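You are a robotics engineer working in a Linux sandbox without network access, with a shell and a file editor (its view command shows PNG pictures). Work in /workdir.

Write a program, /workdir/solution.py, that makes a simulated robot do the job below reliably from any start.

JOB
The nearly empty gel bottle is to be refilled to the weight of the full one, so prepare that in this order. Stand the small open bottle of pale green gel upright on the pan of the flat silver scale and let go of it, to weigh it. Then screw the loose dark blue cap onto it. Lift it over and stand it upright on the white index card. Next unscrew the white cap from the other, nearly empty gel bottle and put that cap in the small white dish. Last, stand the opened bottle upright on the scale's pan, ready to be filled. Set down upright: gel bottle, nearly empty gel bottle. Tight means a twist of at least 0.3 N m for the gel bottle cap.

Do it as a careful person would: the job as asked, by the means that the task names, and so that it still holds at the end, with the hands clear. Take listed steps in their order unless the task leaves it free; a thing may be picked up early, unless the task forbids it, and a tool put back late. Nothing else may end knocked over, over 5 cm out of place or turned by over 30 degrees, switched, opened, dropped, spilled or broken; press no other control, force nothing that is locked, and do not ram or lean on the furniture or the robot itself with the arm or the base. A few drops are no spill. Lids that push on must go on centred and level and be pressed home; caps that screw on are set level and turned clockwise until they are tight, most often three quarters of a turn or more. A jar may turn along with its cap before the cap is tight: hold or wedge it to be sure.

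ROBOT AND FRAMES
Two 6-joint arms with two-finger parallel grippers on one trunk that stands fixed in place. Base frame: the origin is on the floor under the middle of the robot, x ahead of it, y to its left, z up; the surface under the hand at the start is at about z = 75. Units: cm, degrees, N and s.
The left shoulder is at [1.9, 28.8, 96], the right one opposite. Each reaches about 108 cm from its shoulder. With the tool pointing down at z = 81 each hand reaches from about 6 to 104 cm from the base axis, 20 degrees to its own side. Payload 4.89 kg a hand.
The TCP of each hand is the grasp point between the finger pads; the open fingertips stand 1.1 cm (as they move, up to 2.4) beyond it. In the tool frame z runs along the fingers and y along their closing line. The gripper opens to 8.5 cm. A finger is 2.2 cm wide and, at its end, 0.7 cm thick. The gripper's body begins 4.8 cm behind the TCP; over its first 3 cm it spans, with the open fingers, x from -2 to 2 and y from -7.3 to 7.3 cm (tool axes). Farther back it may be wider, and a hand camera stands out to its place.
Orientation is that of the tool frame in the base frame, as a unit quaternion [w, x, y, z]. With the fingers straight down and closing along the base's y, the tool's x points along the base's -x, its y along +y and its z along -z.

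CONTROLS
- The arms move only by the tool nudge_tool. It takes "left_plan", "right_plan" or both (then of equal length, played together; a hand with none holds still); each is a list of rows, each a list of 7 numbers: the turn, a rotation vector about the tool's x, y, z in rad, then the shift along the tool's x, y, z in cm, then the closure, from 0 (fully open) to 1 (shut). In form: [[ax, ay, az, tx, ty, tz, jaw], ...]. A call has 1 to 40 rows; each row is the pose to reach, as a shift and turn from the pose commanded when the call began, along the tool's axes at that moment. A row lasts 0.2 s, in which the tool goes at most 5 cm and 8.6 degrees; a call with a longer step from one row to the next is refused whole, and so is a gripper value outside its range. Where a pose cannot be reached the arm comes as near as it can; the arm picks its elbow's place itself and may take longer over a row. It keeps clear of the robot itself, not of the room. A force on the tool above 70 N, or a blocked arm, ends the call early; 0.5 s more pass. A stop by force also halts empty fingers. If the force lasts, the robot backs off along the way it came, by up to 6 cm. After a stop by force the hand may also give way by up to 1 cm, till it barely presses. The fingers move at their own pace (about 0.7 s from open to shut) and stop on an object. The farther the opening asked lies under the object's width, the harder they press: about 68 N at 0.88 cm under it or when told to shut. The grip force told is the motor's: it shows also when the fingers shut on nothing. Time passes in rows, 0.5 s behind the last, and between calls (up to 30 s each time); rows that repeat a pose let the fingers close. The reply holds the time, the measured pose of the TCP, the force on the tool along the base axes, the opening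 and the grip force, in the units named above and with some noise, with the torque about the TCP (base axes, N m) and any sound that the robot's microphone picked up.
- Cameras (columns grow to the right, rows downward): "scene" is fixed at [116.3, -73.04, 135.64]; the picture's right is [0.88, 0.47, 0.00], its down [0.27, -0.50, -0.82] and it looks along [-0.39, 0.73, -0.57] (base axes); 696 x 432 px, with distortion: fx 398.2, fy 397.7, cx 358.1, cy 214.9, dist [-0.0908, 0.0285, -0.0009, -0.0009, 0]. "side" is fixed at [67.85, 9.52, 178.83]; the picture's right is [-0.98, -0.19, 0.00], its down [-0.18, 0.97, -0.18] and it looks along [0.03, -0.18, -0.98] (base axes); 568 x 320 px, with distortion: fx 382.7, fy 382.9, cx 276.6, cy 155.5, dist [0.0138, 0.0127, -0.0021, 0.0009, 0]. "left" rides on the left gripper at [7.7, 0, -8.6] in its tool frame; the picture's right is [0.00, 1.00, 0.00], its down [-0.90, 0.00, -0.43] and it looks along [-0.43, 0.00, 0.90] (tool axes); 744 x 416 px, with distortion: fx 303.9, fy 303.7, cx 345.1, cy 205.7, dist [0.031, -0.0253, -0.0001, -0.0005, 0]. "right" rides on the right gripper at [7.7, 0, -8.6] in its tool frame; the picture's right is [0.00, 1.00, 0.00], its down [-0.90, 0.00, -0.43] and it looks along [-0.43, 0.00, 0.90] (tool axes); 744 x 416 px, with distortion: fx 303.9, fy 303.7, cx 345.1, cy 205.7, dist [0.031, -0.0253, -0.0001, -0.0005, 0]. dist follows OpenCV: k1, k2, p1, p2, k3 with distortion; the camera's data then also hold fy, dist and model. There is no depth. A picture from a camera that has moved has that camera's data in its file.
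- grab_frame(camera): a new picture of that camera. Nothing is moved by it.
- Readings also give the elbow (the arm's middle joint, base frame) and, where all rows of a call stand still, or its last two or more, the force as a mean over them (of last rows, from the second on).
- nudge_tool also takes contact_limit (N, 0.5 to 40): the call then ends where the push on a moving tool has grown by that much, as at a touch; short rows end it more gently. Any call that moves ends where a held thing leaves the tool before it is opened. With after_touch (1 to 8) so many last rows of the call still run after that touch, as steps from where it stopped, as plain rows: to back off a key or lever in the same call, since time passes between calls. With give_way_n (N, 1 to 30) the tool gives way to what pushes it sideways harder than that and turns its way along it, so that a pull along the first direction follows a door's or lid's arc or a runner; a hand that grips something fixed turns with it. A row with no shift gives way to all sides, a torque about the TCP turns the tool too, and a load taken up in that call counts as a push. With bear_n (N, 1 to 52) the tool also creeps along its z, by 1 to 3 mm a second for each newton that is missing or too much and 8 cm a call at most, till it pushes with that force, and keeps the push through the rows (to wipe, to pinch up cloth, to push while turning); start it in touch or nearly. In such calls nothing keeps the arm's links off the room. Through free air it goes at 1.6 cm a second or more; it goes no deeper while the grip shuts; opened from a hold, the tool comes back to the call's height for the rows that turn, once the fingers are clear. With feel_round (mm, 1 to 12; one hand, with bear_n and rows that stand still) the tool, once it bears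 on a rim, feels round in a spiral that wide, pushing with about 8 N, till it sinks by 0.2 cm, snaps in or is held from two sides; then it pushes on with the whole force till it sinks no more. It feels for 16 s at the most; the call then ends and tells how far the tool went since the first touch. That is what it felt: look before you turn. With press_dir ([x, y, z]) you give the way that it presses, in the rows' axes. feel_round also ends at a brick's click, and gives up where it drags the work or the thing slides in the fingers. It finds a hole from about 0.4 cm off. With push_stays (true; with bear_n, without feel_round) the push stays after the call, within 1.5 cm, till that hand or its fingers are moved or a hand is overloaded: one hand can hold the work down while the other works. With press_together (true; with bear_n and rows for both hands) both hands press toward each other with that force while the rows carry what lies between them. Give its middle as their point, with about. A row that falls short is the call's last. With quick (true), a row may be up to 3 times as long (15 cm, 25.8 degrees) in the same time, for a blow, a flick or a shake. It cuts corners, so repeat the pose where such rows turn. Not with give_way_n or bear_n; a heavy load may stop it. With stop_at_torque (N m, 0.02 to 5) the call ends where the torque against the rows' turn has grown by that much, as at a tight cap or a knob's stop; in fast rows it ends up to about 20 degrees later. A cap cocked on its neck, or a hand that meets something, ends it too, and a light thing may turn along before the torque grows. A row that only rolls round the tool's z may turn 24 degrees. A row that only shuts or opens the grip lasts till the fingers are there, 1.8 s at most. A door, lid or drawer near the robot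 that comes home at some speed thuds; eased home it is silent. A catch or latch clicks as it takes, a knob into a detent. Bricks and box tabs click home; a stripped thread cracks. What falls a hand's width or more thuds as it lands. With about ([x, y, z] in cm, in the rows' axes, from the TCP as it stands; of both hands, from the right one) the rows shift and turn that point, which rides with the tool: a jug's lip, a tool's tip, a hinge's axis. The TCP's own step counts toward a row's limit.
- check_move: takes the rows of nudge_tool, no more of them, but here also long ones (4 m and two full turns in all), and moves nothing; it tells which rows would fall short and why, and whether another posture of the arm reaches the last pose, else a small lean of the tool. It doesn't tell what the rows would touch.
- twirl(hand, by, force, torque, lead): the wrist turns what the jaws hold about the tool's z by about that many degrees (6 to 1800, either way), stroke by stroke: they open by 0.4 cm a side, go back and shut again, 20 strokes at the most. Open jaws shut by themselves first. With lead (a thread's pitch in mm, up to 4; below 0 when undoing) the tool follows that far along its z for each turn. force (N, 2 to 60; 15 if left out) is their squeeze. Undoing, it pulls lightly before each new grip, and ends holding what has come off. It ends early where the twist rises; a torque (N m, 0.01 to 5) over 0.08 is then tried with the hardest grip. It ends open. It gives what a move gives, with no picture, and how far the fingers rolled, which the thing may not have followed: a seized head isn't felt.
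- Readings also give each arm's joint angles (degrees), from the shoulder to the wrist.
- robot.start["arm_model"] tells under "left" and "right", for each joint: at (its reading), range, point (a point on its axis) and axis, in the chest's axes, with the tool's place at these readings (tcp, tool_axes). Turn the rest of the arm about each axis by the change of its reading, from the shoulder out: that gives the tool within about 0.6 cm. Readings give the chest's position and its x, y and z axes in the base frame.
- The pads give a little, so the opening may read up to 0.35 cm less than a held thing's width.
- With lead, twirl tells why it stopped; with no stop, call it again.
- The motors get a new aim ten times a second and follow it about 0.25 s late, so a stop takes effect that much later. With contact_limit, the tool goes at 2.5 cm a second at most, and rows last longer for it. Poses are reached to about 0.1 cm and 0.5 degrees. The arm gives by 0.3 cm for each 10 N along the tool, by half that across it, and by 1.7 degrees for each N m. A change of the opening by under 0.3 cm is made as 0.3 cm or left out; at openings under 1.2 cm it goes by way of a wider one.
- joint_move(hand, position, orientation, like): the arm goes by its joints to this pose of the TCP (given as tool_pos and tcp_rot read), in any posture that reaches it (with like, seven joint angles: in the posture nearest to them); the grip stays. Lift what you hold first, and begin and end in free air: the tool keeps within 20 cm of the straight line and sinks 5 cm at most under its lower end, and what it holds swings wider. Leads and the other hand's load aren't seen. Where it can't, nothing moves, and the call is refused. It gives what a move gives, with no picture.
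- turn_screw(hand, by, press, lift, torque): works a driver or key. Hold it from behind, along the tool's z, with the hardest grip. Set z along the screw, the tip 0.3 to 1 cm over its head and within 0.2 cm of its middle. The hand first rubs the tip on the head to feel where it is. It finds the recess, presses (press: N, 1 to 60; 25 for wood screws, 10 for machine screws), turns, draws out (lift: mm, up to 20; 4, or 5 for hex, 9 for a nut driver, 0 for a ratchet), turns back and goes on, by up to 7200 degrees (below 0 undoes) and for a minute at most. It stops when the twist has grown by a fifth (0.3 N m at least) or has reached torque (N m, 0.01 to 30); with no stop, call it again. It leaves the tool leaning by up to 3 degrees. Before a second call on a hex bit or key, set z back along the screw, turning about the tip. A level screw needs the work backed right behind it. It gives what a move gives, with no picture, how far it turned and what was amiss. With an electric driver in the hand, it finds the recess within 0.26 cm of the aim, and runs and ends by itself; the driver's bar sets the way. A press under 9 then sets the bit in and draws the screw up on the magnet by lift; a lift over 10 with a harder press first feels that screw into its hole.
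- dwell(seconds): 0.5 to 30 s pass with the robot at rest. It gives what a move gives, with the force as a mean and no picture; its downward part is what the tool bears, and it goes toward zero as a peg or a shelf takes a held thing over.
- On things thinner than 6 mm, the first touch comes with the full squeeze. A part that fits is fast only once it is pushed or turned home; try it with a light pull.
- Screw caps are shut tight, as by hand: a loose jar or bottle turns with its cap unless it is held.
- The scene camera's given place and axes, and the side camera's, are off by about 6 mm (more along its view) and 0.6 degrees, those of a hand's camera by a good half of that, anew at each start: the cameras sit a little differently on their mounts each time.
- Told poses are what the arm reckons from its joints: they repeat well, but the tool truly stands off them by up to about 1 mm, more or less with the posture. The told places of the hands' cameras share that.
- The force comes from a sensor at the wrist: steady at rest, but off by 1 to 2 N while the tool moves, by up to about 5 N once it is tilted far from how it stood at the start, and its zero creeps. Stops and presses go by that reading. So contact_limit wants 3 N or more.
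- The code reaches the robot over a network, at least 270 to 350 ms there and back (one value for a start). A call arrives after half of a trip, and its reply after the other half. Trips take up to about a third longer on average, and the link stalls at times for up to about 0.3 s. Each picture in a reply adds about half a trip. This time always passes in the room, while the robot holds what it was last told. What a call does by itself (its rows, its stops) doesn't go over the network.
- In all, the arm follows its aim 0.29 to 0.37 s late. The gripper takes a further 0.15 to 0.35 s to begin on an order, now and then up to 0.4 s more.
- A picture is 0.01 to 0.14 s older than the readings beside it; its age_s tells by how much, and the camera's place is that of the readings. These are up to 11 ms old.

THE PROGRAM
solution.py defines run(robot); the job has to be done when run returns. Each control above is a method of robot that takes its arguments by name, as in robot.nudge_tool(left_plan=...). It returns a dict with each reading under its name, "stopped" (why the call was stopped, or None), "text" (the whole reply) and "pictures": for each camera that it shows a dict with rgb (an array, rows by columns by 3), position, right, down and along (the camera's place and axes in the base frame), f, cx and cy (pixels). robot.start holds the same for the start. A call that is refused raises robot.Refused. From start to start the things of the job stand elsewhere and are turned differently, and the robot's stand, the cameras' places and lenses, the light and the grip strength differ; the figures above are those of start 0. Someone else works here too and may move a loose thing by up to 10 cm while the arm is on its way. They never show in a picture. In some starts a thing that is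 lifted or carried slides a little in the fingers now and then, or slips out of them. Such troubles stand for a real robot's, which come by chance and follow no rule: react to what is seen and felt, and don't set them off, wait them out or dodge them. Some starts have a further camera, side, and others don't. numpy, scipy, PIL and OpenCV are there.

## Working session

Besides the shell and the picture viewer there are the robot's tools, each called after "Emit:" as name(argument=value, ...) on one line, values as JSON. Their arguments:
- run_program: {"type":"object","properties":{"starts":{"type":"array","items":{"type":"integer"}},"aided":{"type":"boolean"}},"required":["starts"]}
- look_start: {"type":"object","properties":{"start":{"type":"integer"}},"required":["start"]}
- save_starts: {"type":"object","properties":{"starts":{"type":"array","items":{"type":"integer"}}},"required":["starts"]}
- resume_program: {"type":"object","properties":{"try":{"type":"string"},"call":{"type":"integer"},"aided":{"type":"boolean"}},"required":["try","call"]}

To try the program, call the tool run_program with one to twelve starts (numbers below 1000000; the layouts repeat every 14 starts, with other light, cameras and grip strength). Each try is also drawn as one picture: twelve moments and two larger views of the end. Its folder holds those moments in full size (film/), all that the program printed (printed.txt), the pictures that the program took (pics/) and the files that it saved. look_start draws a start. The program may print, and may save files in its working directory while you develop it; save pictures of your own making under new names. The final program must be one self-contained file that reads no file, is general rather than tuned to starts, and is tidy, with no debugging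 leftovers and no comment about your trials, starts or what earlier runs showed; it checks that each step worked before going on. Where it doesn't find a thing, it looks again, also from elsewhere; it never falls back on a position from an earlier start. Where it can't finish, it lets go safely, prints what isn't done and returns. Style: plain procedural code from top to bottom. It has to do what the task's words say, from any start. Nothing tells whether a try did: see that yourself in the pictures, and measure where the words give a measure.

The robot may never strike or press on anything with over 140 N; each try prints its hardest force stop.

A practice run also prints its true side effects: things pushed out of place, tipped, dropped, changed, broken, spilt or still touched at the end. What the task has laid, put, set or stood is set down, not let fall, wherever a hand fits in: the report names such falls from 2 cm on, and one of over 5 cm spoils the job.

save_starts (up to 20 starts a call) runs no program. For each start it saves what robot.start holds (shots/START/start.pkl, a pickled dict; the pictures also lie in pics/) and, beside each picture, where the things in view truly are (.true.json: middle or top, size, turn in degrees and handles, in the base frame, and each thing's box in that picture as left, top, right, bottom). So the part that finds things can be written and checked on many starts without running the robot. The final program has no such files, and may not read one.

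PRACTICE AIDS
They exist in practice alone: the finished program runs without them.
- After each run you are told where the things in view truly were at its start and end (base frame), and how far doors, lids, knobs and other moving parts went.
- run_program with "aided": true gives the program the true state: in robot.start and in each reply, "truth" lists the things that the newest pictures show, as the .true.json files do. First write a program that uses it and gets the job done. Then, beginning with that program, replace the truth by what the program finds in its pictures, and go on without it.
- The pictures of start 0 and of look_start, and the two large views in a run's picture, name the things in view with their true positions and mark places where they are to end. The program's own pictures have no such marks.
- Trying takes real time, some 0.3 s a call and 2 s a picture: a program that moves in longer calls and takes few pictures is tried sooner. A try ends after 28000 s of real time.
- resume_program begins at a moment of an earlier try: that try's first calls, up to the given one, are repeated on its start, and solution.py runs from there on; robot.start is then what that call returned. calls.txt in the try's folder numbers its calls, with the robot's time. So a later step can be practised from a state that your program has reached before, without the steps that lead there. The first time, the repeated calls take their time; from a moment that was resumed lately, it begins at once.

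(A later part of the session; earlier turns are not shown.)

Emit:
run_program(starts=[90,91,92,93,94,95,96,97,98,99,100,101])

```text
start 90: the program ran to its end; ended at 567 s after 177 calls; force stops 0; side effects: none; picture: runs/028_start90/film.png
truly, at the start (base frame, cm): hand gel bottle middle [62.5, -13.8, 79.4], turned -177.0 degrees; parts scale pan top [76.6, 20.0, 76.8], turned -90.0 degrees; index card middle [74.3, -30.1, 75.1], turned 158.0 degrees; nearly empty gel bottle middle [57.6, -6.7, 79.4], turned -80.0 degrees; white gel bottle cap middle [57.6, -6.7, 83.6], turned -80.0 degrees; small dish middle [87.6, -3.8, 76.3], turned -142.0 degrees; white press top middle [57.6, -6.7, 85.0], turned to 0.0 degrees (shut 0.0, open 20.0); parts scale tare button middle [66.2, 14.5, 76.9], slid to -0.0 (shut 0.0, open 0.2); parts scale middle [74.8, 20.0, 75.9], turned -90.0 degrees; blue press top middle [82.0, -16.0, 77.4], turned to 0.0 degrees (shut 0.0, open 20.0); gel bottle cap middle [82.0, -16.0, 76.0], turned -90.0 degrees
truly, at the end (base frame, cm): hand gel bottle middle [74.1, -29.8, 79.7], turned -180.0 degrees; parts scale pan top [76.6, 20.0, 76.8], turned -90.0 degrees; index card middle [74.3, -30.1, 75.1], turned 158.0 degrees; nearly empty gel bottle middle [76.0, 19.5, 81.2], turned -7.0 degrees; white gel bottle cap middle [87.3, -3.7, 76.4], turned -9.0 degrees; small dish middle [87.6, -3.8, 76.3], turned -142.0 degrees; blue press top middle [74.1, -29.8, 85.2], turned to 0.0 degrees (shut 0.0, open 20.0); gel bottle cap middle [74.1, -29.8, 83.8], turned 61.0 degrees; parts scale tare button middle [66.2, 14.5, 76.9], slid to -0.0 (shut 0.0, open 0.2)
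truly, parts that move: white press top turns from 0 (shut) to 20 (open) degrees: 0 at the start, 0 to 0 on the way, 0 at the end; parts scale tare button slides from 0 (shut) to 2 (open) mm: -0 at the start, -0 to -0 on the way, -0 at the end; blue press top turns from 0 (shut) to 20 (open) degrees: 0 at the start, 0 to 0 on the way, 0 at the end; test button slides from 0 (shut) to 2 (open) mm: -0 at the start, -0 to -0 on the way, -0 at the end; battery tester lid turns from 0 (shut) to 125 (open) degrees: -0 at the start, -0 to -0 on the way, -0 at the end; front thumb screw turns from 0 (shut) to 720 (open) degrees: 0 at the start, 0 to 0 on the way, 0 at the end; back thumb screw turns from 0 (shut) to 720 (open) degrees: 0 at the start, 0 to 0 on the way, 0 at the end
The job is done.

start 91: the program ran to its end; ended at 671 s after 212 calls; force stops 0; side effects: none; picture: runs/028_start91/film.png
truly, at the start (base frame, cm): hand gel bottle middle [74.9, -18.0, 79.4], turned -9.0 degrees; parts scale pan top [71.6, 25.0, 76.8], turned -90.0 degrees; index card middle [65.3, -6.1, 75.1], turned -30.0 degrees; nearly empty gel bottle middle [82.1, -10.9, 79.4], turned 92.0 degrees; white gel bottle cap middle [82.1, -10.9, 83.6], turned 92.0 degrees; small dish middle [102.0, 5.0, 76.3], turned 161.0 degrees; white press top middle [82.1, -10.9, 85.0], turned to 0.0 degrees (shut 0.0, open 20.0); parts scale tare button middle [61.2, 19.5, 76.9], slid to -0.0 (shut 0.0, open 0.2); parts scale middle [69.8, 25.0, 75.9], turned -90.0 degrees; blue press top middle [87.0, -11.0, 77.4], turned to 0.0 degrees (shut 0.0, open 20.0); gel bottle cap middle [87.0, -11.0, 76.0], turned -90.0 degrees
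truly, at the end (base frame, cm): hand gel bottle middle [65.2, -6.0, 79.7], turned 14.0 degrees; parts scale pan top [71.6, 25.0, 76.8], turned -90.0 degrees; index card middle [65.3, -6.1, 75.1], turned -30.0 degrees; nearly empty gel bottle middle [71.5, 24.8, 81.2], turned -7.0 degrees; white gel bottle cap middle [101.6, 4.7, 76.4], turned -39.0 degrees; small dish middle [102.0, 5.0, 76.3], turned 161.0 degrees; parts scale tare button middle [61.2, 19.5, 76.9], slid to -0.0 (shut 0.0, open 0.2); parts scale middle [69.8, 25.0, 75.9], turned -90.0 degrees
truly, parts that move: white press top turns from 0 (shut) to 20 (open) degrees: 0 at the start, 0 to 0 on the way, 0 at the end; parts scale tare button slides from 0 (shut) to 2 (open) mm: -0 at the start, -0 to -0 on the way, -0 at the end; blue press top turns from 0 (shut) to 20 (open) degrees: 0 at the start, 0 to 0 on the way, 0 at the end; front thumb screw turns from 0 (shut) to 720 (open) degrees: 0 at the start, 0 to 0 on the way, 0 at the end
The job is done.

start 92: the program ran to its end; ended at 616 s after 186 calls; force stops 0; side effects: none; picture: runs/028_start92/film.png
truly, at the start (base frame, cm): hand gel bottle middle [62.6, -12.0, 79.4], turned -41.0 degrees; parts scale pan top [84.0, 25.0, 76.8], turned -90.0 degrees; index card middle [79.8, -32.3, 75.1], turned -169.0 degrees; nearly empty gel bottle middle [73.2, -6.1, 79.4], turned 26.0 degrees; white gel bottle cap middle [73.2, -6.1, 83.6], turned 26.0 degrees; small dish middle [95.8, 7.0, 76.3], turned -131.0 degrees; parts scale tare button middle [73.6, 19.5, 76.9], slid to -0.0 (shut 0.0, open 0.2); parts scale middle [82.2, 25.0, 75.9], turned -90.0 degrees; white press top middle [73.2, -6.1, 85.0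], turned to 0.0 degrees (shut 0.0, open 20.0); rechargeable battery middle [88.7, 47.9, 77.8], turned 95.0 degrees
truly, at the end (base frame, cm): hand gel bottle middle [79.6, -32.4, 79.7], turned -18.0 degrees; parts scale pan top [84.0, 25.0, 76.8], turned -90.0 degrees; index card middle [79.8, -32.3, 75.1], turned -169.0 degrees; nearly empty gel bottle middle [84.5, 25.0, 81.2], turned 4.0 degrees; white gel bottle cap middle [96.1, 7.0, 76.4], turned 42.0 degrees; small dish middle [95.8, 7.0, 76.3], turned -131.0 degrees; blue press top middle [79.6, -32.4, 85.2], turned to 0.0 degrees (shut 0.0, open 20.0); gel bottle cap middle [79.6, -32.4, 83.8], turned 55.0 degrees
truly, parts that move: parts scale tare button slides from 0 (shut) to 2 (open) mm: -0 at the start, -0 to -0 on the way, -0 at the end; white press top turns from 0 (shut) to 20 (open) degrees: 0 at the start, 0 to 0 on the way, 0 at the end; blue press top turns from 0 (shut) to 20 (open) degrees: 0 at the start, 0 to 0 on the way, 0 at the end; test button slides from 0 (shut) to 2 (open) mm: -0 at the start, -0 to -0 on the way, -0 at the end; battery tester lid turns from 0 (shut) to 125 (open) degrees: -0 at the start, -0 to -0 on the way, -0 at the end; front thumb screw turns from 0 (shut) to 720 (open) degrees: 0 at the start, 0 to 0 on the way, 0 at the end; back thumb screw turns from 0 (shut) to 720 (open) degrees: 0 at the start, 0 to 0 on the way, 0 at the end
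The job is done.

start 93: the program ran to its end; ended at 597 s after 182 calls; force stops 0; side effects: none; picture: runs/028_start93/film.png
truly, at the start (base frame, cm): hand gel bottle middle [71.5, -18.0, 79.4], turned -84.0 degrees; parts scale pan top [66.8, 20.4, 76.8], turned -90.0 degrees; index card middle [74.0, -27.3, 75.1], turned -44.0 degrees; nearly empty gel bottle middle [62.7, 3.3, 79.4], turned 154.0 degrees; white gel bottle cap middle [62.7, 3.3, 83.6], turned 154.0 degrees; small dish middle [100.1, 13.4, 76.3], turned -28.0 degrees; white press top middle [62.7, 3.3, 85.0], turned to 0.0 degrees (shut 0.0, open 20.0); parts scale tare button middle [56.4, 14.9, 76.9], slid to -0.0 (shut 0.0, open 0.2); parts scale middle [65.0, 20.4, 75.9], turned -90.0 degrees; blue press top middle [77.0, -11.0, 77.4], turned to 0.0 degrees (shut 0.0, open 20.0); large steel washer middle [87.8, 15.2, 75.2], turned -90.0 degrees; gel bottle cap middle [77.0, -11.0, 76.0], turned -90.0 degrees; rechargeable battery middle [78.7, 47.9, 77.8], turned 95.0 degrees
truly, at the end (base frame, cm): hand gel bottle middle [74.0, -27.2, 79.7], turned 177.0 degrees; parts scale pan top [66.8, 20.4, 76.8], turned -90.0 degrees; index card middle [74.0, -27.3, 75.1], turned -44.0 degrees; nearly empty gel bottle middle [67.1, 20.4, 81.2], turned -180.0 degrees; white gel bottle cap middle [99.8, 13.4, 76.4], turned -141.0 degrees; small dish middle [100.1, 13.4, 76.3], turned -28.0 degrees; blue press top middle [74.0, -27.2, 85.2], turned to 0.0 degrees (shut 0.0, open 20.0); gel bottle cap middle [74.0, -27.2, 83.8], turned 27.0 degrees; parts scale middle [65.0, 20.4, 75.9], turned -90.0 degrees; parts scale tare button middle [56.4, 14.9, 76.9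], slid to -0.0 (shut 0.0, open 0.2); rechargeable battery middle [78.7, 47.9, 77.8], turned 95.0 degrees; rechargeable battery middle [78.7, 51.5, 77.8], turned 58.0 degrees; rechargeable battery middle [78.7, 55.1, 77.8], turned 21.0 degrees; rechargeable battery middle [82.3, 47.9, 77.8], turned -16.0 degrees
truly, parts that move: white press top turns from 0 (shut) to 20 (open) degrees: 0 at the start, 0 to 0 on the way, 0 at the end; parts scale tare button slides from 0 (shut) to 2 (open) mm: -0 at the start, -0 to -0 on the way, -0 at the end; blue press top turns from 0 (shut) to 20 (open) degrees: 0 at the start, 0 to 0 on the way, 0 at the end; front thumb screw turns from 0 (shut) to 720 (open) degrees: 0 at the start, 0 to 0 on the way, 0 at the end; back thumb screw turns from 0 (shut) to 720 (open) degrees: 0 at the start, 0 to 0 on the way, 0 at the end; battery tester lid turns from 0 (shut) to 125 (open) degrees: -0 at the start, -0 to -0 on the way, -0 at the end; test button slides from 0 (shut) to 2 (open) mm: -0 at the start, -0 to -0 on the way, -0 at the end
The job is done.

start 94: the program ran to its end; ended at 618 s after 189 calls; force stops 0; side effects: none; picture: runs/028_start94/film.png
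truly, at the start (base frame, cm): hand gel bottle middle [63.5, 0.3, 79.4], turned 19.0 degrees; parts scale pan top [76.8, 25.9, 76.8], turned -90.0 degrees; index card middle [74.2, -27.9, 75.1], turned -156.0 degrees; nearly empty gel bottle middle [70.2, 1.5, 79.4], turned 32.0 degrees; white gel bottle cap middle [70.2, 1.5, 83.6], turned 32.0 degrees; small dish middle [91.1, -7.4, 76.3], turned -74.0 degrees; parts scale tare button middle [66.4, 20.4, 76.9], slid to -0.0 (shut 0.0, open 0.2); parts scale middle [75.0, 25.9, 75.9], turned -90.0 degrees; white press top middle [70.2, 1.5, 85.0], turned to 0.0 degrees (shut 0.0, open 20.0); blue press top middle [87.0, -16.0, 77.4], turned to 0.0 degrees (shut 0.0, open 20.0); gel bottle cap middle [87.0, -16.0, 76.0], turned -90.0 degrees; video adapter middle [100.2, -43.6, 75.9], turned 0.0 degrees; rechargeable battery middle [88.7, 42.9, 77.8], turned 95.0 degrees; front thumb screw middle [98.9, -51.0, 75.8], turned to 0.0 degrees (shut 0.0, open 720.0); monitor lead plug middle [100.2, -49.1, 75.8], turned 0.0 degrees; rechargeable battery middle [88.7, 46.5, 77.8], turned 58.0 degrees
truly, at the end (base frame, cm): hand gel bottle middle [74.2, -27.8, 79.7], turned -2.0 degrees; parts scale pan top [76.8, 25.9, 76.8], turned -90.0 degrees; index card middle [74.2, -27.9, 75.1], turned -156.0 degrees; nearly empty gel bottle middle [77.5, 26.1, 81.2], turned -7.0 degrees; white gel bottle cap middle [90.9, -7.2, 76.4], turned 19.0 degrees; small dish middle [91.1, -7.4, 76.3], turned -74.0 degrees; blue press top middle [74.2, -27.8, 85.2], turned to 0.0 degrees (shut 0.0, open 20.0); gel bottle cap middle [74.2, -27.8, 83.8], turned 51.0 degrees; parts scale tare button middle [66.4, 20.4, 76.9], slid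 to -0.0 (shut 0.0, open 0.2); parts scale middle [75.0, 25.9, 75.9], turned -90.0 degrees
truly, parts that move: parts scale tare button slides from 0 (shut) to 2 (open) mm: -0 at the start, -0 to -0 on the way, -0 at the end; white press top turns from 0 (shut) to 20 (open) degrees: 0 at the start, 0 to 0 on the way, 0 at the end; blue press top turns from 0 (shut) to 20 (open) degrees: 0 at the start, 0 to 0 on the way, 0 at the end; front thumb screw turns from 0 (shut) to 720 (open) degrees: 0 at the start, 0 to 0 on the way, 0 at the end; back thumb screw turns from 0 (shut) to 720 (open) degrees: 0 at the start, 0 to 0 on the way, 0 at the end; test button slides from 0 (shut) to 2 (open) mm: -0 at the start, -0 to -0 on the way, -0 at the end
The job is done.

start 95: the program ran to its end; ended at 574 s after 184 calls; force stops 0; side effects: none; picture: runs/028_start95/film.png
truly, at the start (base frame, cm): hand gel bottle middle [72.6, 2.5, 79.4], turned 154.0 degrees; parts scale pan top [61.1, 15.0, 76.8], turned -90.0 degrees; index card middle [55.3, -26.5, 75.1], turned -110.0 degrees; nearly empty gel bottle middle [54.8, -0.1, 79.4], turned 162.0 degrees; white gel bottle cap middle [54.8, -0.1, 83.6], turned 162.0 degrees; small dish middle [95.7, 6.2, 76.3], turned -6.0 degrees; white press top middle [54.8, -0.1, 85.0], turned to 0.0 degrees (shut 0.0, open 20.0); parts scale middle [59.3, 15.0, 75.9], turned -90.0 degrees; parts scale tare button middle [50.7, 9.5, 76.9], slid to -0.0 (shut 0.0, open 0.2); rechargeable battery middle [78.7, 37.9, 77.8], turned 95.0 degrees; blue press top middle [77.0, -21.0, 77.4], turned to 0.0 degrees (shut 0.0, open 20.0); gel bottle cap middle [77.0, -21.0, 76.0], turned -90.0 degrees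; rechargeable battery middle [78.7, 41.5, 77.8], turned 58.0 degrees; rechargeable battery middle [82.3, 37.9, 77.8], turned -16.0 degrees
truly, at the end (base frame, cm): hand gel bottle middle [55.0, -26.6, 79.7], turned -179.0 degrees; parts scale pan top [61.1, 15.0, 76.8], turned -90.0 degrees; index card middle [55.3, -26.5, 75.1], turned -110.0 degrees; nearly empty gel bottle middle [61.0, 14.8, 81.2], turned 165.0 degrees; white gel bottle cap middle [94.9, 5.3, 76.4], turned -150.0 degrees; small dish middle [95.5, 5.9, 76.3], turned -5.0 degrees; blue press top middle [55.0, -26.6, 85.2], turned to 0.0 degrees (shut 0.0, open 20.0); gel bottle cap middle [55.0, -26.6, 83.8], turned 41.0 degrees; rechargeable battery middle [78.7, 41.5, 77.8], turned 58.0 degrees; rechargeable battery middle [78.7, 45.1, 77.8], turned 21.0 degrees; rechargeable battery middle [78.7, 37.9, 77.8], turned 95.0 degrees; parts scale middle [59.3, 15.0, 75.9], turned -90.0 degrees; battery rack middle [80.5, 41.5, 76.1], turned -90.0 degrees; rechargeable battery middle [82.3, 41.5, 77.8], turned -53.0 degrees; rechargeable battery middle [82.3, 45.1, 77.8], turned -90.0 degrees; rechargeable battery middle [82.3, 37.9, 77.8], turned -16.0 degrees
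truly, parts that move: white press top turns from 0 (shut) to 20 (open) degrees: 0 at the start, 0 to 0 on the way, 0 at the end; parts scale tare button slides from 0 (shut) to 2 (open) mm: -0 at the start, -0 to -0 on the way, -0 at the end; blue press top turns from 0 (shut) to 20 (open) degrees: 0 at the start, 0 to 0 on the way, 0 at the end; test button slides from 0 (shut) to 2 (open) mm: -0 at the start, -0 to -0 on the way, -0 at the end; battery tester lid turns from 0 (shut) to 125 (open) degrees: -0 at the start, -0 to -0 on the way, -0 at the end
The job is done.

start 96: the program ran to its end; ended at 572 s after 179 calls; force stops 0; side effects: none; picture: runs/028_start96/film.png
truly, at the start (base frame, cm): hand gel bottle middle [71.7, -9.0, 79.4], turned 113.0 degrees; parts scale pan top [70.9, 15.0, 76.8], turned -90.0 degrees; index card middle [55.8, -23.5, 75.1], turned 112.0 degrees; nearly empty gel bottle middle [68.4, -26.8, 79.4], turned -168.0 degrees; white gel bottle cap middle [68.4, -26.8, 83.6], turned -168.0 degrees; small dish middle [89.9, -11.1, 76.3], turned -94.0 degrees; parts scale tare button middle [60.5, 9.5, 76.9], slid to -0.0 (shut 0.0, open 0.2); parts scale middle [69.1, 15.0, 75.9], turned -90.0 degrees; white press top middle [68.4, -26.8, 85.0], turned to 0.0 degrees (shut 0.0, open 20.0); rechargeable battery middle [78.7, 37.9, 77.8], turned 95.0 degrees
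truly, at the end (base frame, cm): hand gel bottle middle [56.0, -23.5, 79.7], turned -172.0 degrees; parts scale pan top [70.9, 15.0, 76.8], turned -90.0 degrees; index card middle [55.8, -23.5, 75.1], turned 112.0 degrees; nearly empty gel bottle middle [70.9, 15.0, 81.2], turned 165.0 degrees; white gel bottle cap middle [90.0, -11.1, 76.4], turned -171.0 degrees; small dish middle [89.9, -11.1, 76.3], turned -94.0 degrees; blue press top middle [56.0, -23.5, 85.2], turned to 0.0 degrees (shut 0.0, open 20.0); gel bottle cap middle [56.0, -23.5, 83.8], turned -73.0 degrees; rechargeable battery middle [78.7, 41.5, 77.8], turned 58.0 degrees; rechargeable battery middle [78.7, 45.1, 77.8], turned 21.0 degrees; rechargeable battery middle [78.7, 37.9, 77.8], turned 95.0 degrees; battery rack middle [80.5, 41.5, 76.1], turned -90.0 degrees; rechargeable battery middle [82.3, 41.5, 77.8], turned -53.0 degrees; rechargeable battery middle [82.3, 45.1, 77.8], turned -90.0 degrees; rechargeable battery middle [82.3, 37.9, 77.8], turned -16.0 degrees
truly, parts that move: parts scale tare button slides from 0 (shut) to 2 (open) mm: -0 at the start, -0 to -0 on the way, -0 at the end; white press top turns from 0 (shut) to 20 (open) degrees: 0 at the start, 0 to 0 on the way, 0 at the end; blue press top turns from 0 (shut) to 20 (open) degrees: 0 at the start, 0 to 0 on the way, 0 at the end; test button slides from 0 (shut) to 2 (open) mm: -0 at the start, -0 to -0 on the way, -0 at the end; front thumb screw turns from 0 (shut) to 720 (open) degrees: 0 at the start, 0 to 0 on the way, 0 at the end
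The job is done.

start 97: the program ran to its end; ended at 592 s after 188 calls; force stops 0; side effects: none; picture: runs/028_start97/film.png
truly, at the start (base frame, cm): hand gel bottle middle [71.0, -7.0, 79.4], turned 19.0 degrees; parts scale pan top [74.8, 20.0, 76.8], turned -90.0 degrees; index card middle [65.9, -47.6, 75.1], turned 48.0 degrees; nearly empty gel bottle middle [54.4, 11.1, 79.4], turned 136.0 degrees; white gel bottle cap middle [54.4, 11.1, 83.6], turned 136.0 degrees; small dish middle [95.7, -7.9, 76.3], turned 118.0 degrees; white press top middle [54.4, 11.1, 85.0], turned to 0.0 degrees (shut 0.0, open 20.0); parts scale tare button middle [64.4, 14.5, 76.9], slid to -0.0 (shut 0.0, open 0.2); parts scale middle [73.0, 20.0, 75.9], turned -90.0 degrees; blue press top middle [77.0, -16.0, 77.4], turned to 0.0 degrees (shut 0.0, open 20.0); gel bottle cap middle [77.0, -16.0, 76.0], turned -90.0 degrees
truly, at the end (base frame, cm): hand gel bottle middle [65.9, -47.5, 79.7], turned -15.0 degrees; parts scale pan top [74.8, 20.0, 76.8], turned -90.0 degrees; index card middle [65.9, -47.6, 75.1], turned 48.0 degrees; nearly empty gel bottle middle [74.8, 19.6, 81.2], turned 173.0 degrees; white gel bottle cap middle [95.6, -7.8, 76.4], turned -158.0 degrees; small dish middle [95.7, -7.9, 76.3], turned 118.0 degrees; blue press top middle [65.9, -47.5, 85.2], turned to 0.0 degrees (shut 0.0, open 20.0); gel bottle cap middle [65.9, -47.5, 83.8], turned -132.0 degrees; rechargeable battery middle [78.7, 42.9, 77.8], turned 95.0 degrees; rechargeable battery middle [78.7, 46.5, 77.8], turned 58.0 degrees; rechargeable battery middle [78.7, 50.1, 77.8], turned 21.0 degrees; parts scale tare button middle [64.4, 14.5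, 76.9], slid to -0.0 (shut 0.0, open 0.2); rechargeable battery middle [82.3, 42.9, 77.8], turned -16.0 degrees; battery rack middle [80.5, 46.5, 76.1], turned -90.0 degrees; rechargeable battery middle [82.3, 46.5, 77.8], turned -53.0 degrees
truly, parts that move: white press top turns from 0 (shut) to 20 (open) degrees: 0 at the start, 0 to 0 on the way, 0 at the end; parts scale tare button slides from 0 (shut) to 2 (open) mm: -0 at the start, -0 to -0 on the way, -0 at the end; blue press top turns from 0 (shut) to 20 (open) degrees: 0 at the start, 0 to 0 on the way, 0 at the end; test button slides from 0 (shut) to 2 (open) mm: -0 at the start, -0 to -0 on the way, -0 at the end; front thumb screw turns from 0 (shut) to 720 (open) degrees: 0 at the start, 0 to 0 on the way, 0 at the end; back thumb screw turns from 0 (shut) to 720 (open) degrees: 0 at the start, 0 to 0 on the way, 0 at the end; motor test rig lid turns from 0 (shut) to 125 (open) degrees: -0 at the start, -0 to -0 on the way, -0 at the end; motor switch slides from 0 (shut) to 12 (open) mm: 0 at the start, 0 to 0 on the way, 0 at the end
The job is done.

start 98: the program ran to its end; ended at 599 s after 180 calls; force stops 0; side effects: none; picture: runs/028_start98/film.png
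truly, at the start (base frame, cm): hand gel bottle middle [66.6, -20.3, 79.4], turned 8.0 degrees; parts scale pan top [71.8, 16.4, 76.8], turned -90.0 degrees; index card middle [76.1, -39.5, 75.1], turned -148.0 degrees; nearly empty gel bottle middle [56.2, 1.4, 79.4], turned 70.0 degrees; white gel bottle cap middle [56.2, 1.4, 83.6], turned 70.0 degrees; small dish middle [104.4, 3.9, 76.3], turned 71.0 degrees; white press top middle [56.2, 1.4, 85.0], turned to 0.0 degrees (shut 0.0, open 20.0); parts scale tare button middle [61.4, 10.9, 76.9], slid to -0.0 (shut 0.0, open 0.2); parts scale middle [70.0, 16.4, 75.9], turned -90.0 degrees; front thumb screw middle [93.9, -46.0, 75.8], turned to 0.0 degrees (shut 0.0, open 720.0); monitor lead plug middle [95.2, -44.0, 75.8], turned 0.0 degrees; video adapter middle [95.2, -38.5, 75.9], turned 0.0 degrees; motor switch middle [78.2, -74.4, 79.1], slid to 0.0 (shut 0.0, open 1.2); motor test rig lid middle [81.2, -75.0, 80.7], turned to -0.0 degrees (shut 0.0, open 125.0)
truly, at the end (base frame, cm): hand gel bottle middle [76.0, -39.5, 79.7], turned -10.0 degrees; parts scale pan top [71.8, 16.4, 76.8], turned -90.0 degrees; index card middle [76.1, -39.5, 75.1], turned -148.0 degrees; nearly empty gel bottle middle [71.9, 16.5, 81.2], turned -15.0 degrees; white gel bottle cap middle [104.2, 3.9, 76.4], turned -22.0 degrees; small dish middle [104.4, 3.9, 76.3], turned 71.0 degrees; blue press top middle [76.0, -39.5, 85.2], turned to 0.0 degrees (shut 0.0, open 20.0); gel bottle cap middle [76.0, -39.5, 83.8], turned -97.0 degrees
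truly, parts that move: white press top turns from 0 (shut) to 20 (open) degrees: 0 at the start, 0 to 0 on the way, 0 at the end; parts scale tare button slides from 0 (shut) to 2 (open) mm: -0 at the start, -0 to -0 on the way, -0 at the end; front thumb screw turns from 0 (shut) to 720 (open) degrees: 0 at the start, 0 to 0 on the way, 0 at the end; motor switch slides from 0 (shut) to 12 (open) mm: 0 at the start, 0 to 0 on the way, 0 at the end; motor test rig lid turns from 0 (shut) to 125 (open) degrees: -0 at the start, -0 to -0 on the way, -0 at the end; blue press top turns from 0 (shut) to 20 (open) degrees: 0 at the start, 0 to 0 on the way, 0 at the end; back thumb screw turns from 0 (shut) to 720 (open) degrees: 0 at the start, 0 to 0 on the way, 0 at the end
The job is done.

start 99: the program ran to its end; ended at 617 s after 187 calls; force stops 0; side effects: none; picture: runs/028_start99/film.png
truly, at the start (base frame, cm): hand gel bottle middle [74.4, 7.1, 79.4], turned -138.0 degrees; parts scale pan top [71.8, 24.0, 76.8], turned -90.0 degrees; index card middle [76.1, -5.0, 75.1], turned -31.0 degrees; nearly empty gel bottle middle [57.9, -1.7, 79.4], turned 108.0 degrees; white gel bottle cap middle [57.9, -1.7, 83.6], turned 108.0 degrees; small dish middle [94.2, -4.4, 76.3], turned 144.0 degrees; white press top middle [57.9, -1.7, 85.0], turned to 0.0 degrees (shut 0.0, open 20.0); blue press top middle [82.0, -16.0, 77.4], turned to 0.0 degrees (shut 0.0, open 20.0); gel bottle cap middle [82.0, -16.0, 76.0], turned -90.0 degrees; parts scale tare button middle [61.4, 18.5, 76.9], slid to -0.0 (shut 0.0, open 0.2); parts scale middle [70.0, 24.0, 75.9], turned -90.0 degrees
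truly, at the end (base frame, cm): hand gel bottle middle [76.1, -4.8, 79.7], turned -166.0 degrees; parts scale pan top [71.8, 24.0, 76.8], turned -90.0 degrees; index card middle [76.1, -5.0, 75.1], turned -31.0 degrees; nearly empty gel bottle middle [71.6, 24.2, 81.2], turned -7.0 degrees; white gel bottle cap middle [94.1, -4.3, 76.4], turned 21.0 degrees; small dish middle [94.2, -4.4, 76.3], turned 144.0 degrees; parts scale tare button middle [61.4, 18.5, 76.9], slid to -0.0 (shut 0.0, open 0.2); parts scale middle [70.0, 24.0, 75.9], turned -90.0 degrees
truly, parts that move: white press top turns from 0 (shut) to 20 (open) degrees: 0 at the start, 0 to 0 on the way, 0 at the end; blue press top turns from 0 (shut) to 20 (open) degrees: 0 at the start, 0 to 0 on the way, 0 at the end; parts scale tare button slides from 0 (shut) to 2 (open) mm: -0 at the start, -0 to -0 on the way, -0 at the end; test button slides from 0 (shut) to 2 (open) mm: -0 at the start, -0 to -0 on the way, -0 at the end
The job is done.

start 100: the program ran to its end; ended at 634 s after 191 calls; force stops 0; side effects: none; picture: runs/028_start100/film.png
truly, at the start (base frame, cm): hand gel bottle middle [58.0, -1.9, 79.4], turned 124.0 degrees; parts scale pan top [59.6, 25.0, 76.8], turned -90.0 degrees; index card middle [62.4, -44.1, 75.1], turned -154.0 degrees; nearly empty gel bottle middle [66.1, -17.0, 79.4], turned 100.0 degrees; white gel bottle cap middle [66.1, -17.0, 83.6], turned 100.0 degrees; small dish middle [90.2, 5.7, 76.3], turned 69.0 degrees; white press top middle [66.1, -17.0, 85.0], turned to 0.0 degrees (shut 0.0, open 20.0); parts scale tare button middle [49.2, 19.5, 76.9], slid to -0.0 (shut 0.0, open 0.2); parts scale middle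 [57.8, 25.0, 75.9], turned -90.0 degrees; large steel washer middle [80.7, 19.9, 75.2], turned -90.0 degrees; blue press top middle [77.0, -11.0, 77.4], turned to 0.0 degrees (shut 0.0, open 20.0); gel bottle cap middle [77.0, -11.0, 76.0], turned -90.0 degrees
truly, at the end (base frame, cm): hand gel bottle middle [62.0, -44.2, 79.7], turned 164.0 degrees; parts scale pan top [59.6, 25.0, 76.8], turned -90.0 degrees; index card middle [62.4, -44.1, 75.1], turned -154.0 degrees; nearly empty gel bottle middle [59.8, 24.6, 81.2], turned 172.0 degrees; white gel bottle cap middle [89.9, 5.8, 76.4], turned -146.0 degrees; small dish middle [90.2, 5.7, 76.3], turned 69.0 degrees; blue press top middle [62.0, -44.2, 85.2], turned to 0.0 degrees (shut 0.0, open 20.0); gel bottle cap middle [62.0, -44.2, 83.8], turned -77.0 degrees; parts scale middle [57.8, 25.0, 75.9], turned -90.0 degrees; parts scale tare button middle [49.2, 19.5, 76.9], slid to -0.0 (shut 0.0, open 0.2); rechargeable battery middle [78.7, 47.9, 77.8], turned 95.0 degrees; rechargeable battery middle [78.7, 51.5, 77.8], turned 58.0 degrees; rechargeable battery middle [78.7, 55.1, 77.8], turned 21.0 degrees; rechargeable battery middle [82.3, 47.9, 77.8], turned -16.0 degrees
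truly, parts that move: white press top turns from 0 (shut) to 20 (open) degrees: 0 at the start, 0 to 0 on the way, 0 at the end; parts scale tare button slides from 0 (shut) to 2 (open) mm: -0 at the start, -0 to -0 on the way, -0 at the end; blue press top turns from 0 (shut) to 20 (open) degrees: 0 at the start, 0 to 0 on the way, 0 at the end; front thumb screw turns from 0 (shut) to 720 (open) degrees: 0 at the start, 0 to 0 on the way, 0 at the end; motor switch slides from 0 (shut) to 12 (open) mm: 0 at the start, 0 to 0 on the way, 0 at the end; motor test rig lid turns from 0 (shut) to 125 (open) degrees: -0 at the start, -0 to -0 on the way, -0 at the end; back thumb screw turns from 0 (shut) to 720 (open) degrees: 0 at the start, 0 to 0 on the way, 0 at the end; test button slides from 0 (shut) to 2 (open) mm: -0 at the start, -0 to -0 on the way, -0 at the end
The job is done.

start 101: the program ran to its end; ended at 573 s after 167 calls; force stops 0; side effects: none; picture: runs/028_start101/film.png
truly, at the start (base frame, cm): hand gel bottle middle [70.7, 7.0, 79.4], turned -97.0 degrees; parts scale pan top [71.8, 31.3, 76.8], turned -90.0 degrees; index card middle [66.3, -16.1, 75.1], turned -138.0 degrees; nearly empty gel bottle middle [56.9, 13.4, 79.4], turned 6.0 degrees; white gel bottle cap middle [56.9, 13.4, 83.6], turned 6.0 degrees; small dish middle [81.6, 3.3, 76.3], turned -101.0 degrees; parts scale middle [70.0, 31.3, 75.9], turned -90.0 degrees; parts scale tare button middle [61.4, 25.8, 76.9], slid to -0.0 (shut 0.0, open 0.2); rechargeable battery middle [83.7, 47.9, 77.8], turned 95.0 degrees; white press top middle [56.9, 13.4, 85.0], turned to 0.0 degrees (shut 0.0, open 20.0); rechargeable battery middle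 [83.7, 51.5, 77.8], turned 58.0 degrees; rechargeable battery middle [83.7, 55.1, 77.8], turned 21.0 degrees; rechargeable battery middle [87.3, 47.9, 77.8], turned -16.0 degrees; rechargeable battery middle [87.3, 51.5, 77.8], turned -53.0 degrees; battery rack middle [85.5, 51.5, 76.1], turned -90.0 degrees; rechargeable battery middle [87.3, 55.1, 77.8], turned -90.0 degrees
truly, at the end (base frame, cm): hand gel bottle middle [66.0, -15.9, 79.7], turned 4.0 degrees; parts scale pan top [71.8, 31.3, 76.8], turned -90.0 degrees; index card middle [66.3, -16.1, 75.1], turned -138.0 degrees; nearly empty gel bottle middle [72.0, 31.6, 81.2], turned 0.0 degrees; white gel bottle cap middle [81.4, 3.5, 76.4], turned 24.0 degrees; small dish middle [81.6, 3.3, 76.3], turned -101.0 degrees; parts scale tare button middle [61.4, 25.8, 76.9], slid to -0.0 (shut 0.0, open 0.2); parts scale middle [70.0, 31.3, 75.9], turned -90.0 degrees; blue press top middle [66.0, -15.9, 85.2], turned to 0.0 degrees (shut 0.0, open 20.0); gel bottle cap middle [66.0, -15.9, 83.8], turned 59.0 degrees
truly, parts that move: parts scale tare button slides from 0 (shut) to 2 (open) mm: -0 at the start, -0 to -0 on the way, -0 at the end; white press top turns from 0 (shut) to 20 (open) degrees: 0 at the start, 0 to 0 on the way, 0 at the end; blue press top turns from 0 (shut) to 20 (open) degrees: 0 at the start, 0 to 0 on the way, 0 at the end; front thumb screw turns from 0 (shut) to 720 (open) degrees: 0 at the start, 0 to 0 on the way, 0 at the end; test button slides from 0 (shut) to 2 (open) mm: -0 at the start, -0 to -0 on the way, -0 at the end
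The job is done.
```

```bash
cd /workdir && grep -n "log(\|TRUE\|open(\|truth\|pickle" solution.py; cmp solution.py dev/solution_v3.py && echo same; ls runs | grep 028; ls runs/028_start91
```

```text
450:    red, green, blue = np.log(cv2.GaussianBlur(picture["rgb"].astype(np.float32), (0, 0), 0.9) + 6).transpose(2, 0, 1)
same
028_start100
028_start101
028_start90
028_start91
028_start92
028_start93
028_start94
028_start95
028_start96
028_start97
028_start98
028_start99
calls.txt
film
film.png
pics
printed.txt
solution.py
```

View /workdir/runs/028_start91/film.png

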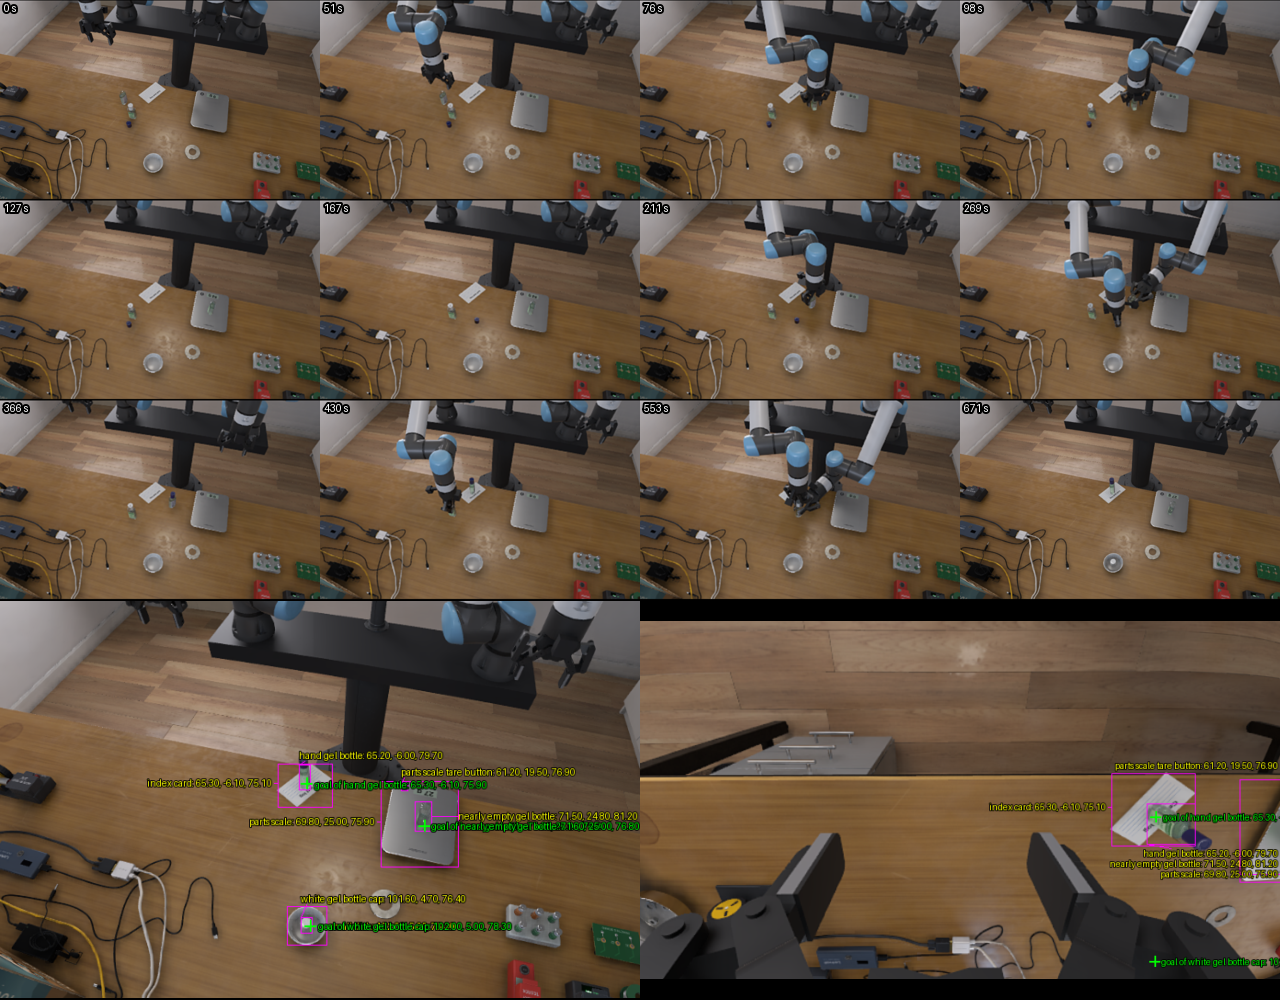

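View /workdir/runs/028_start99/film.png

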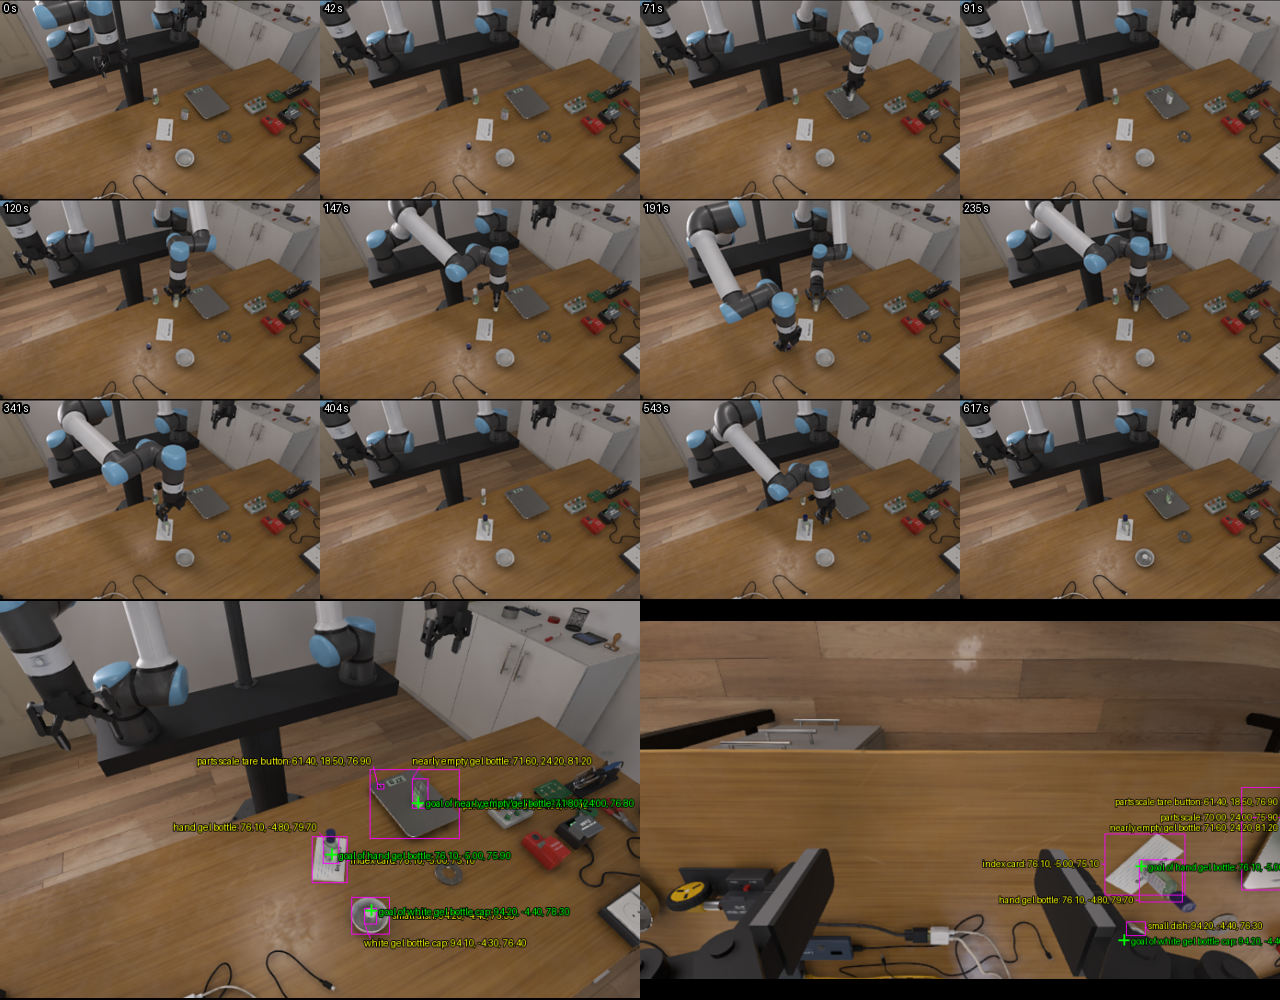

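View /workdir/runs/028_start95/film.png

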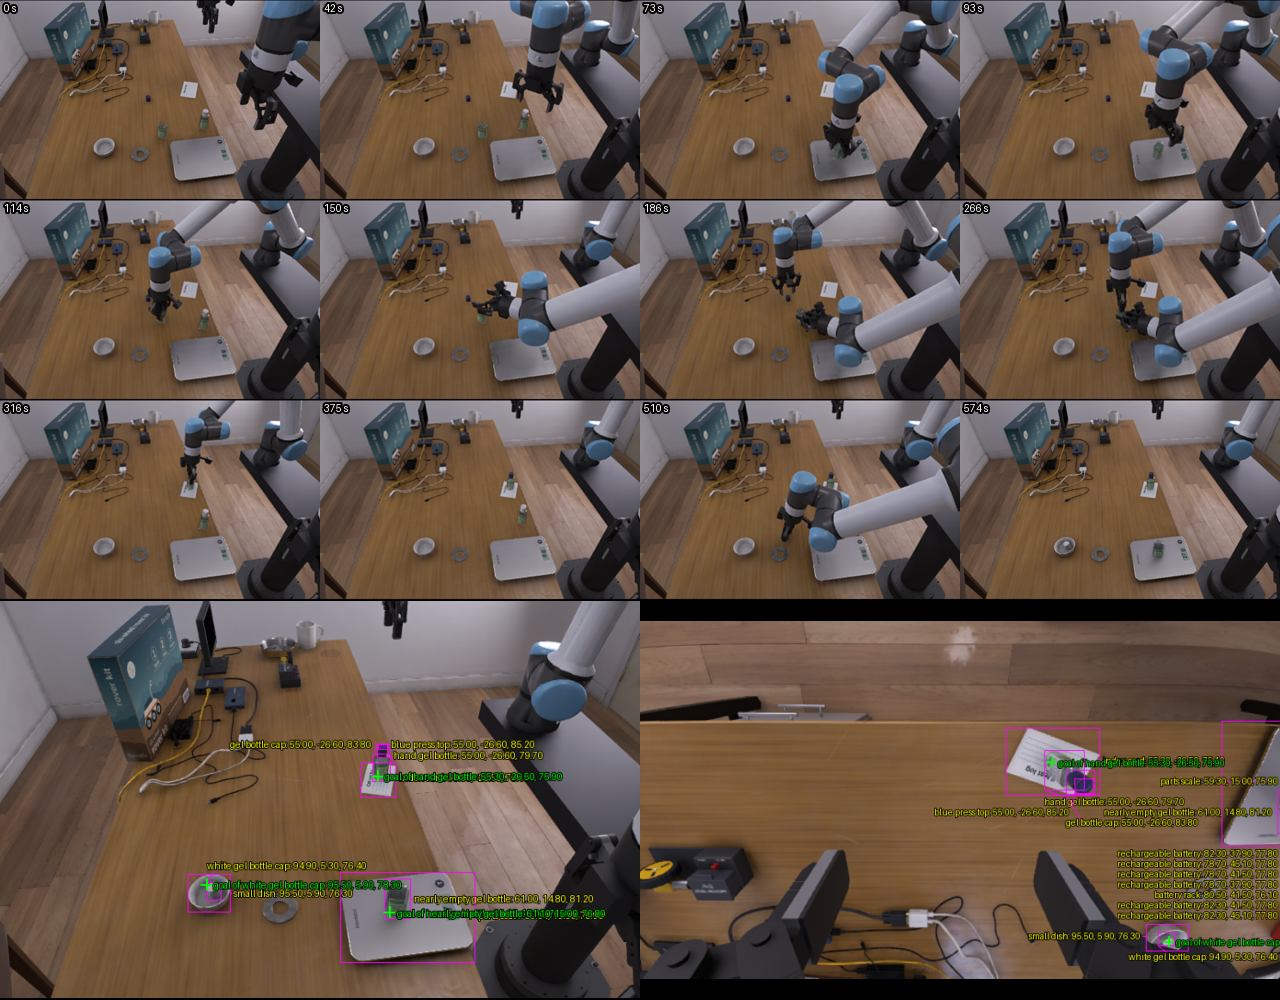

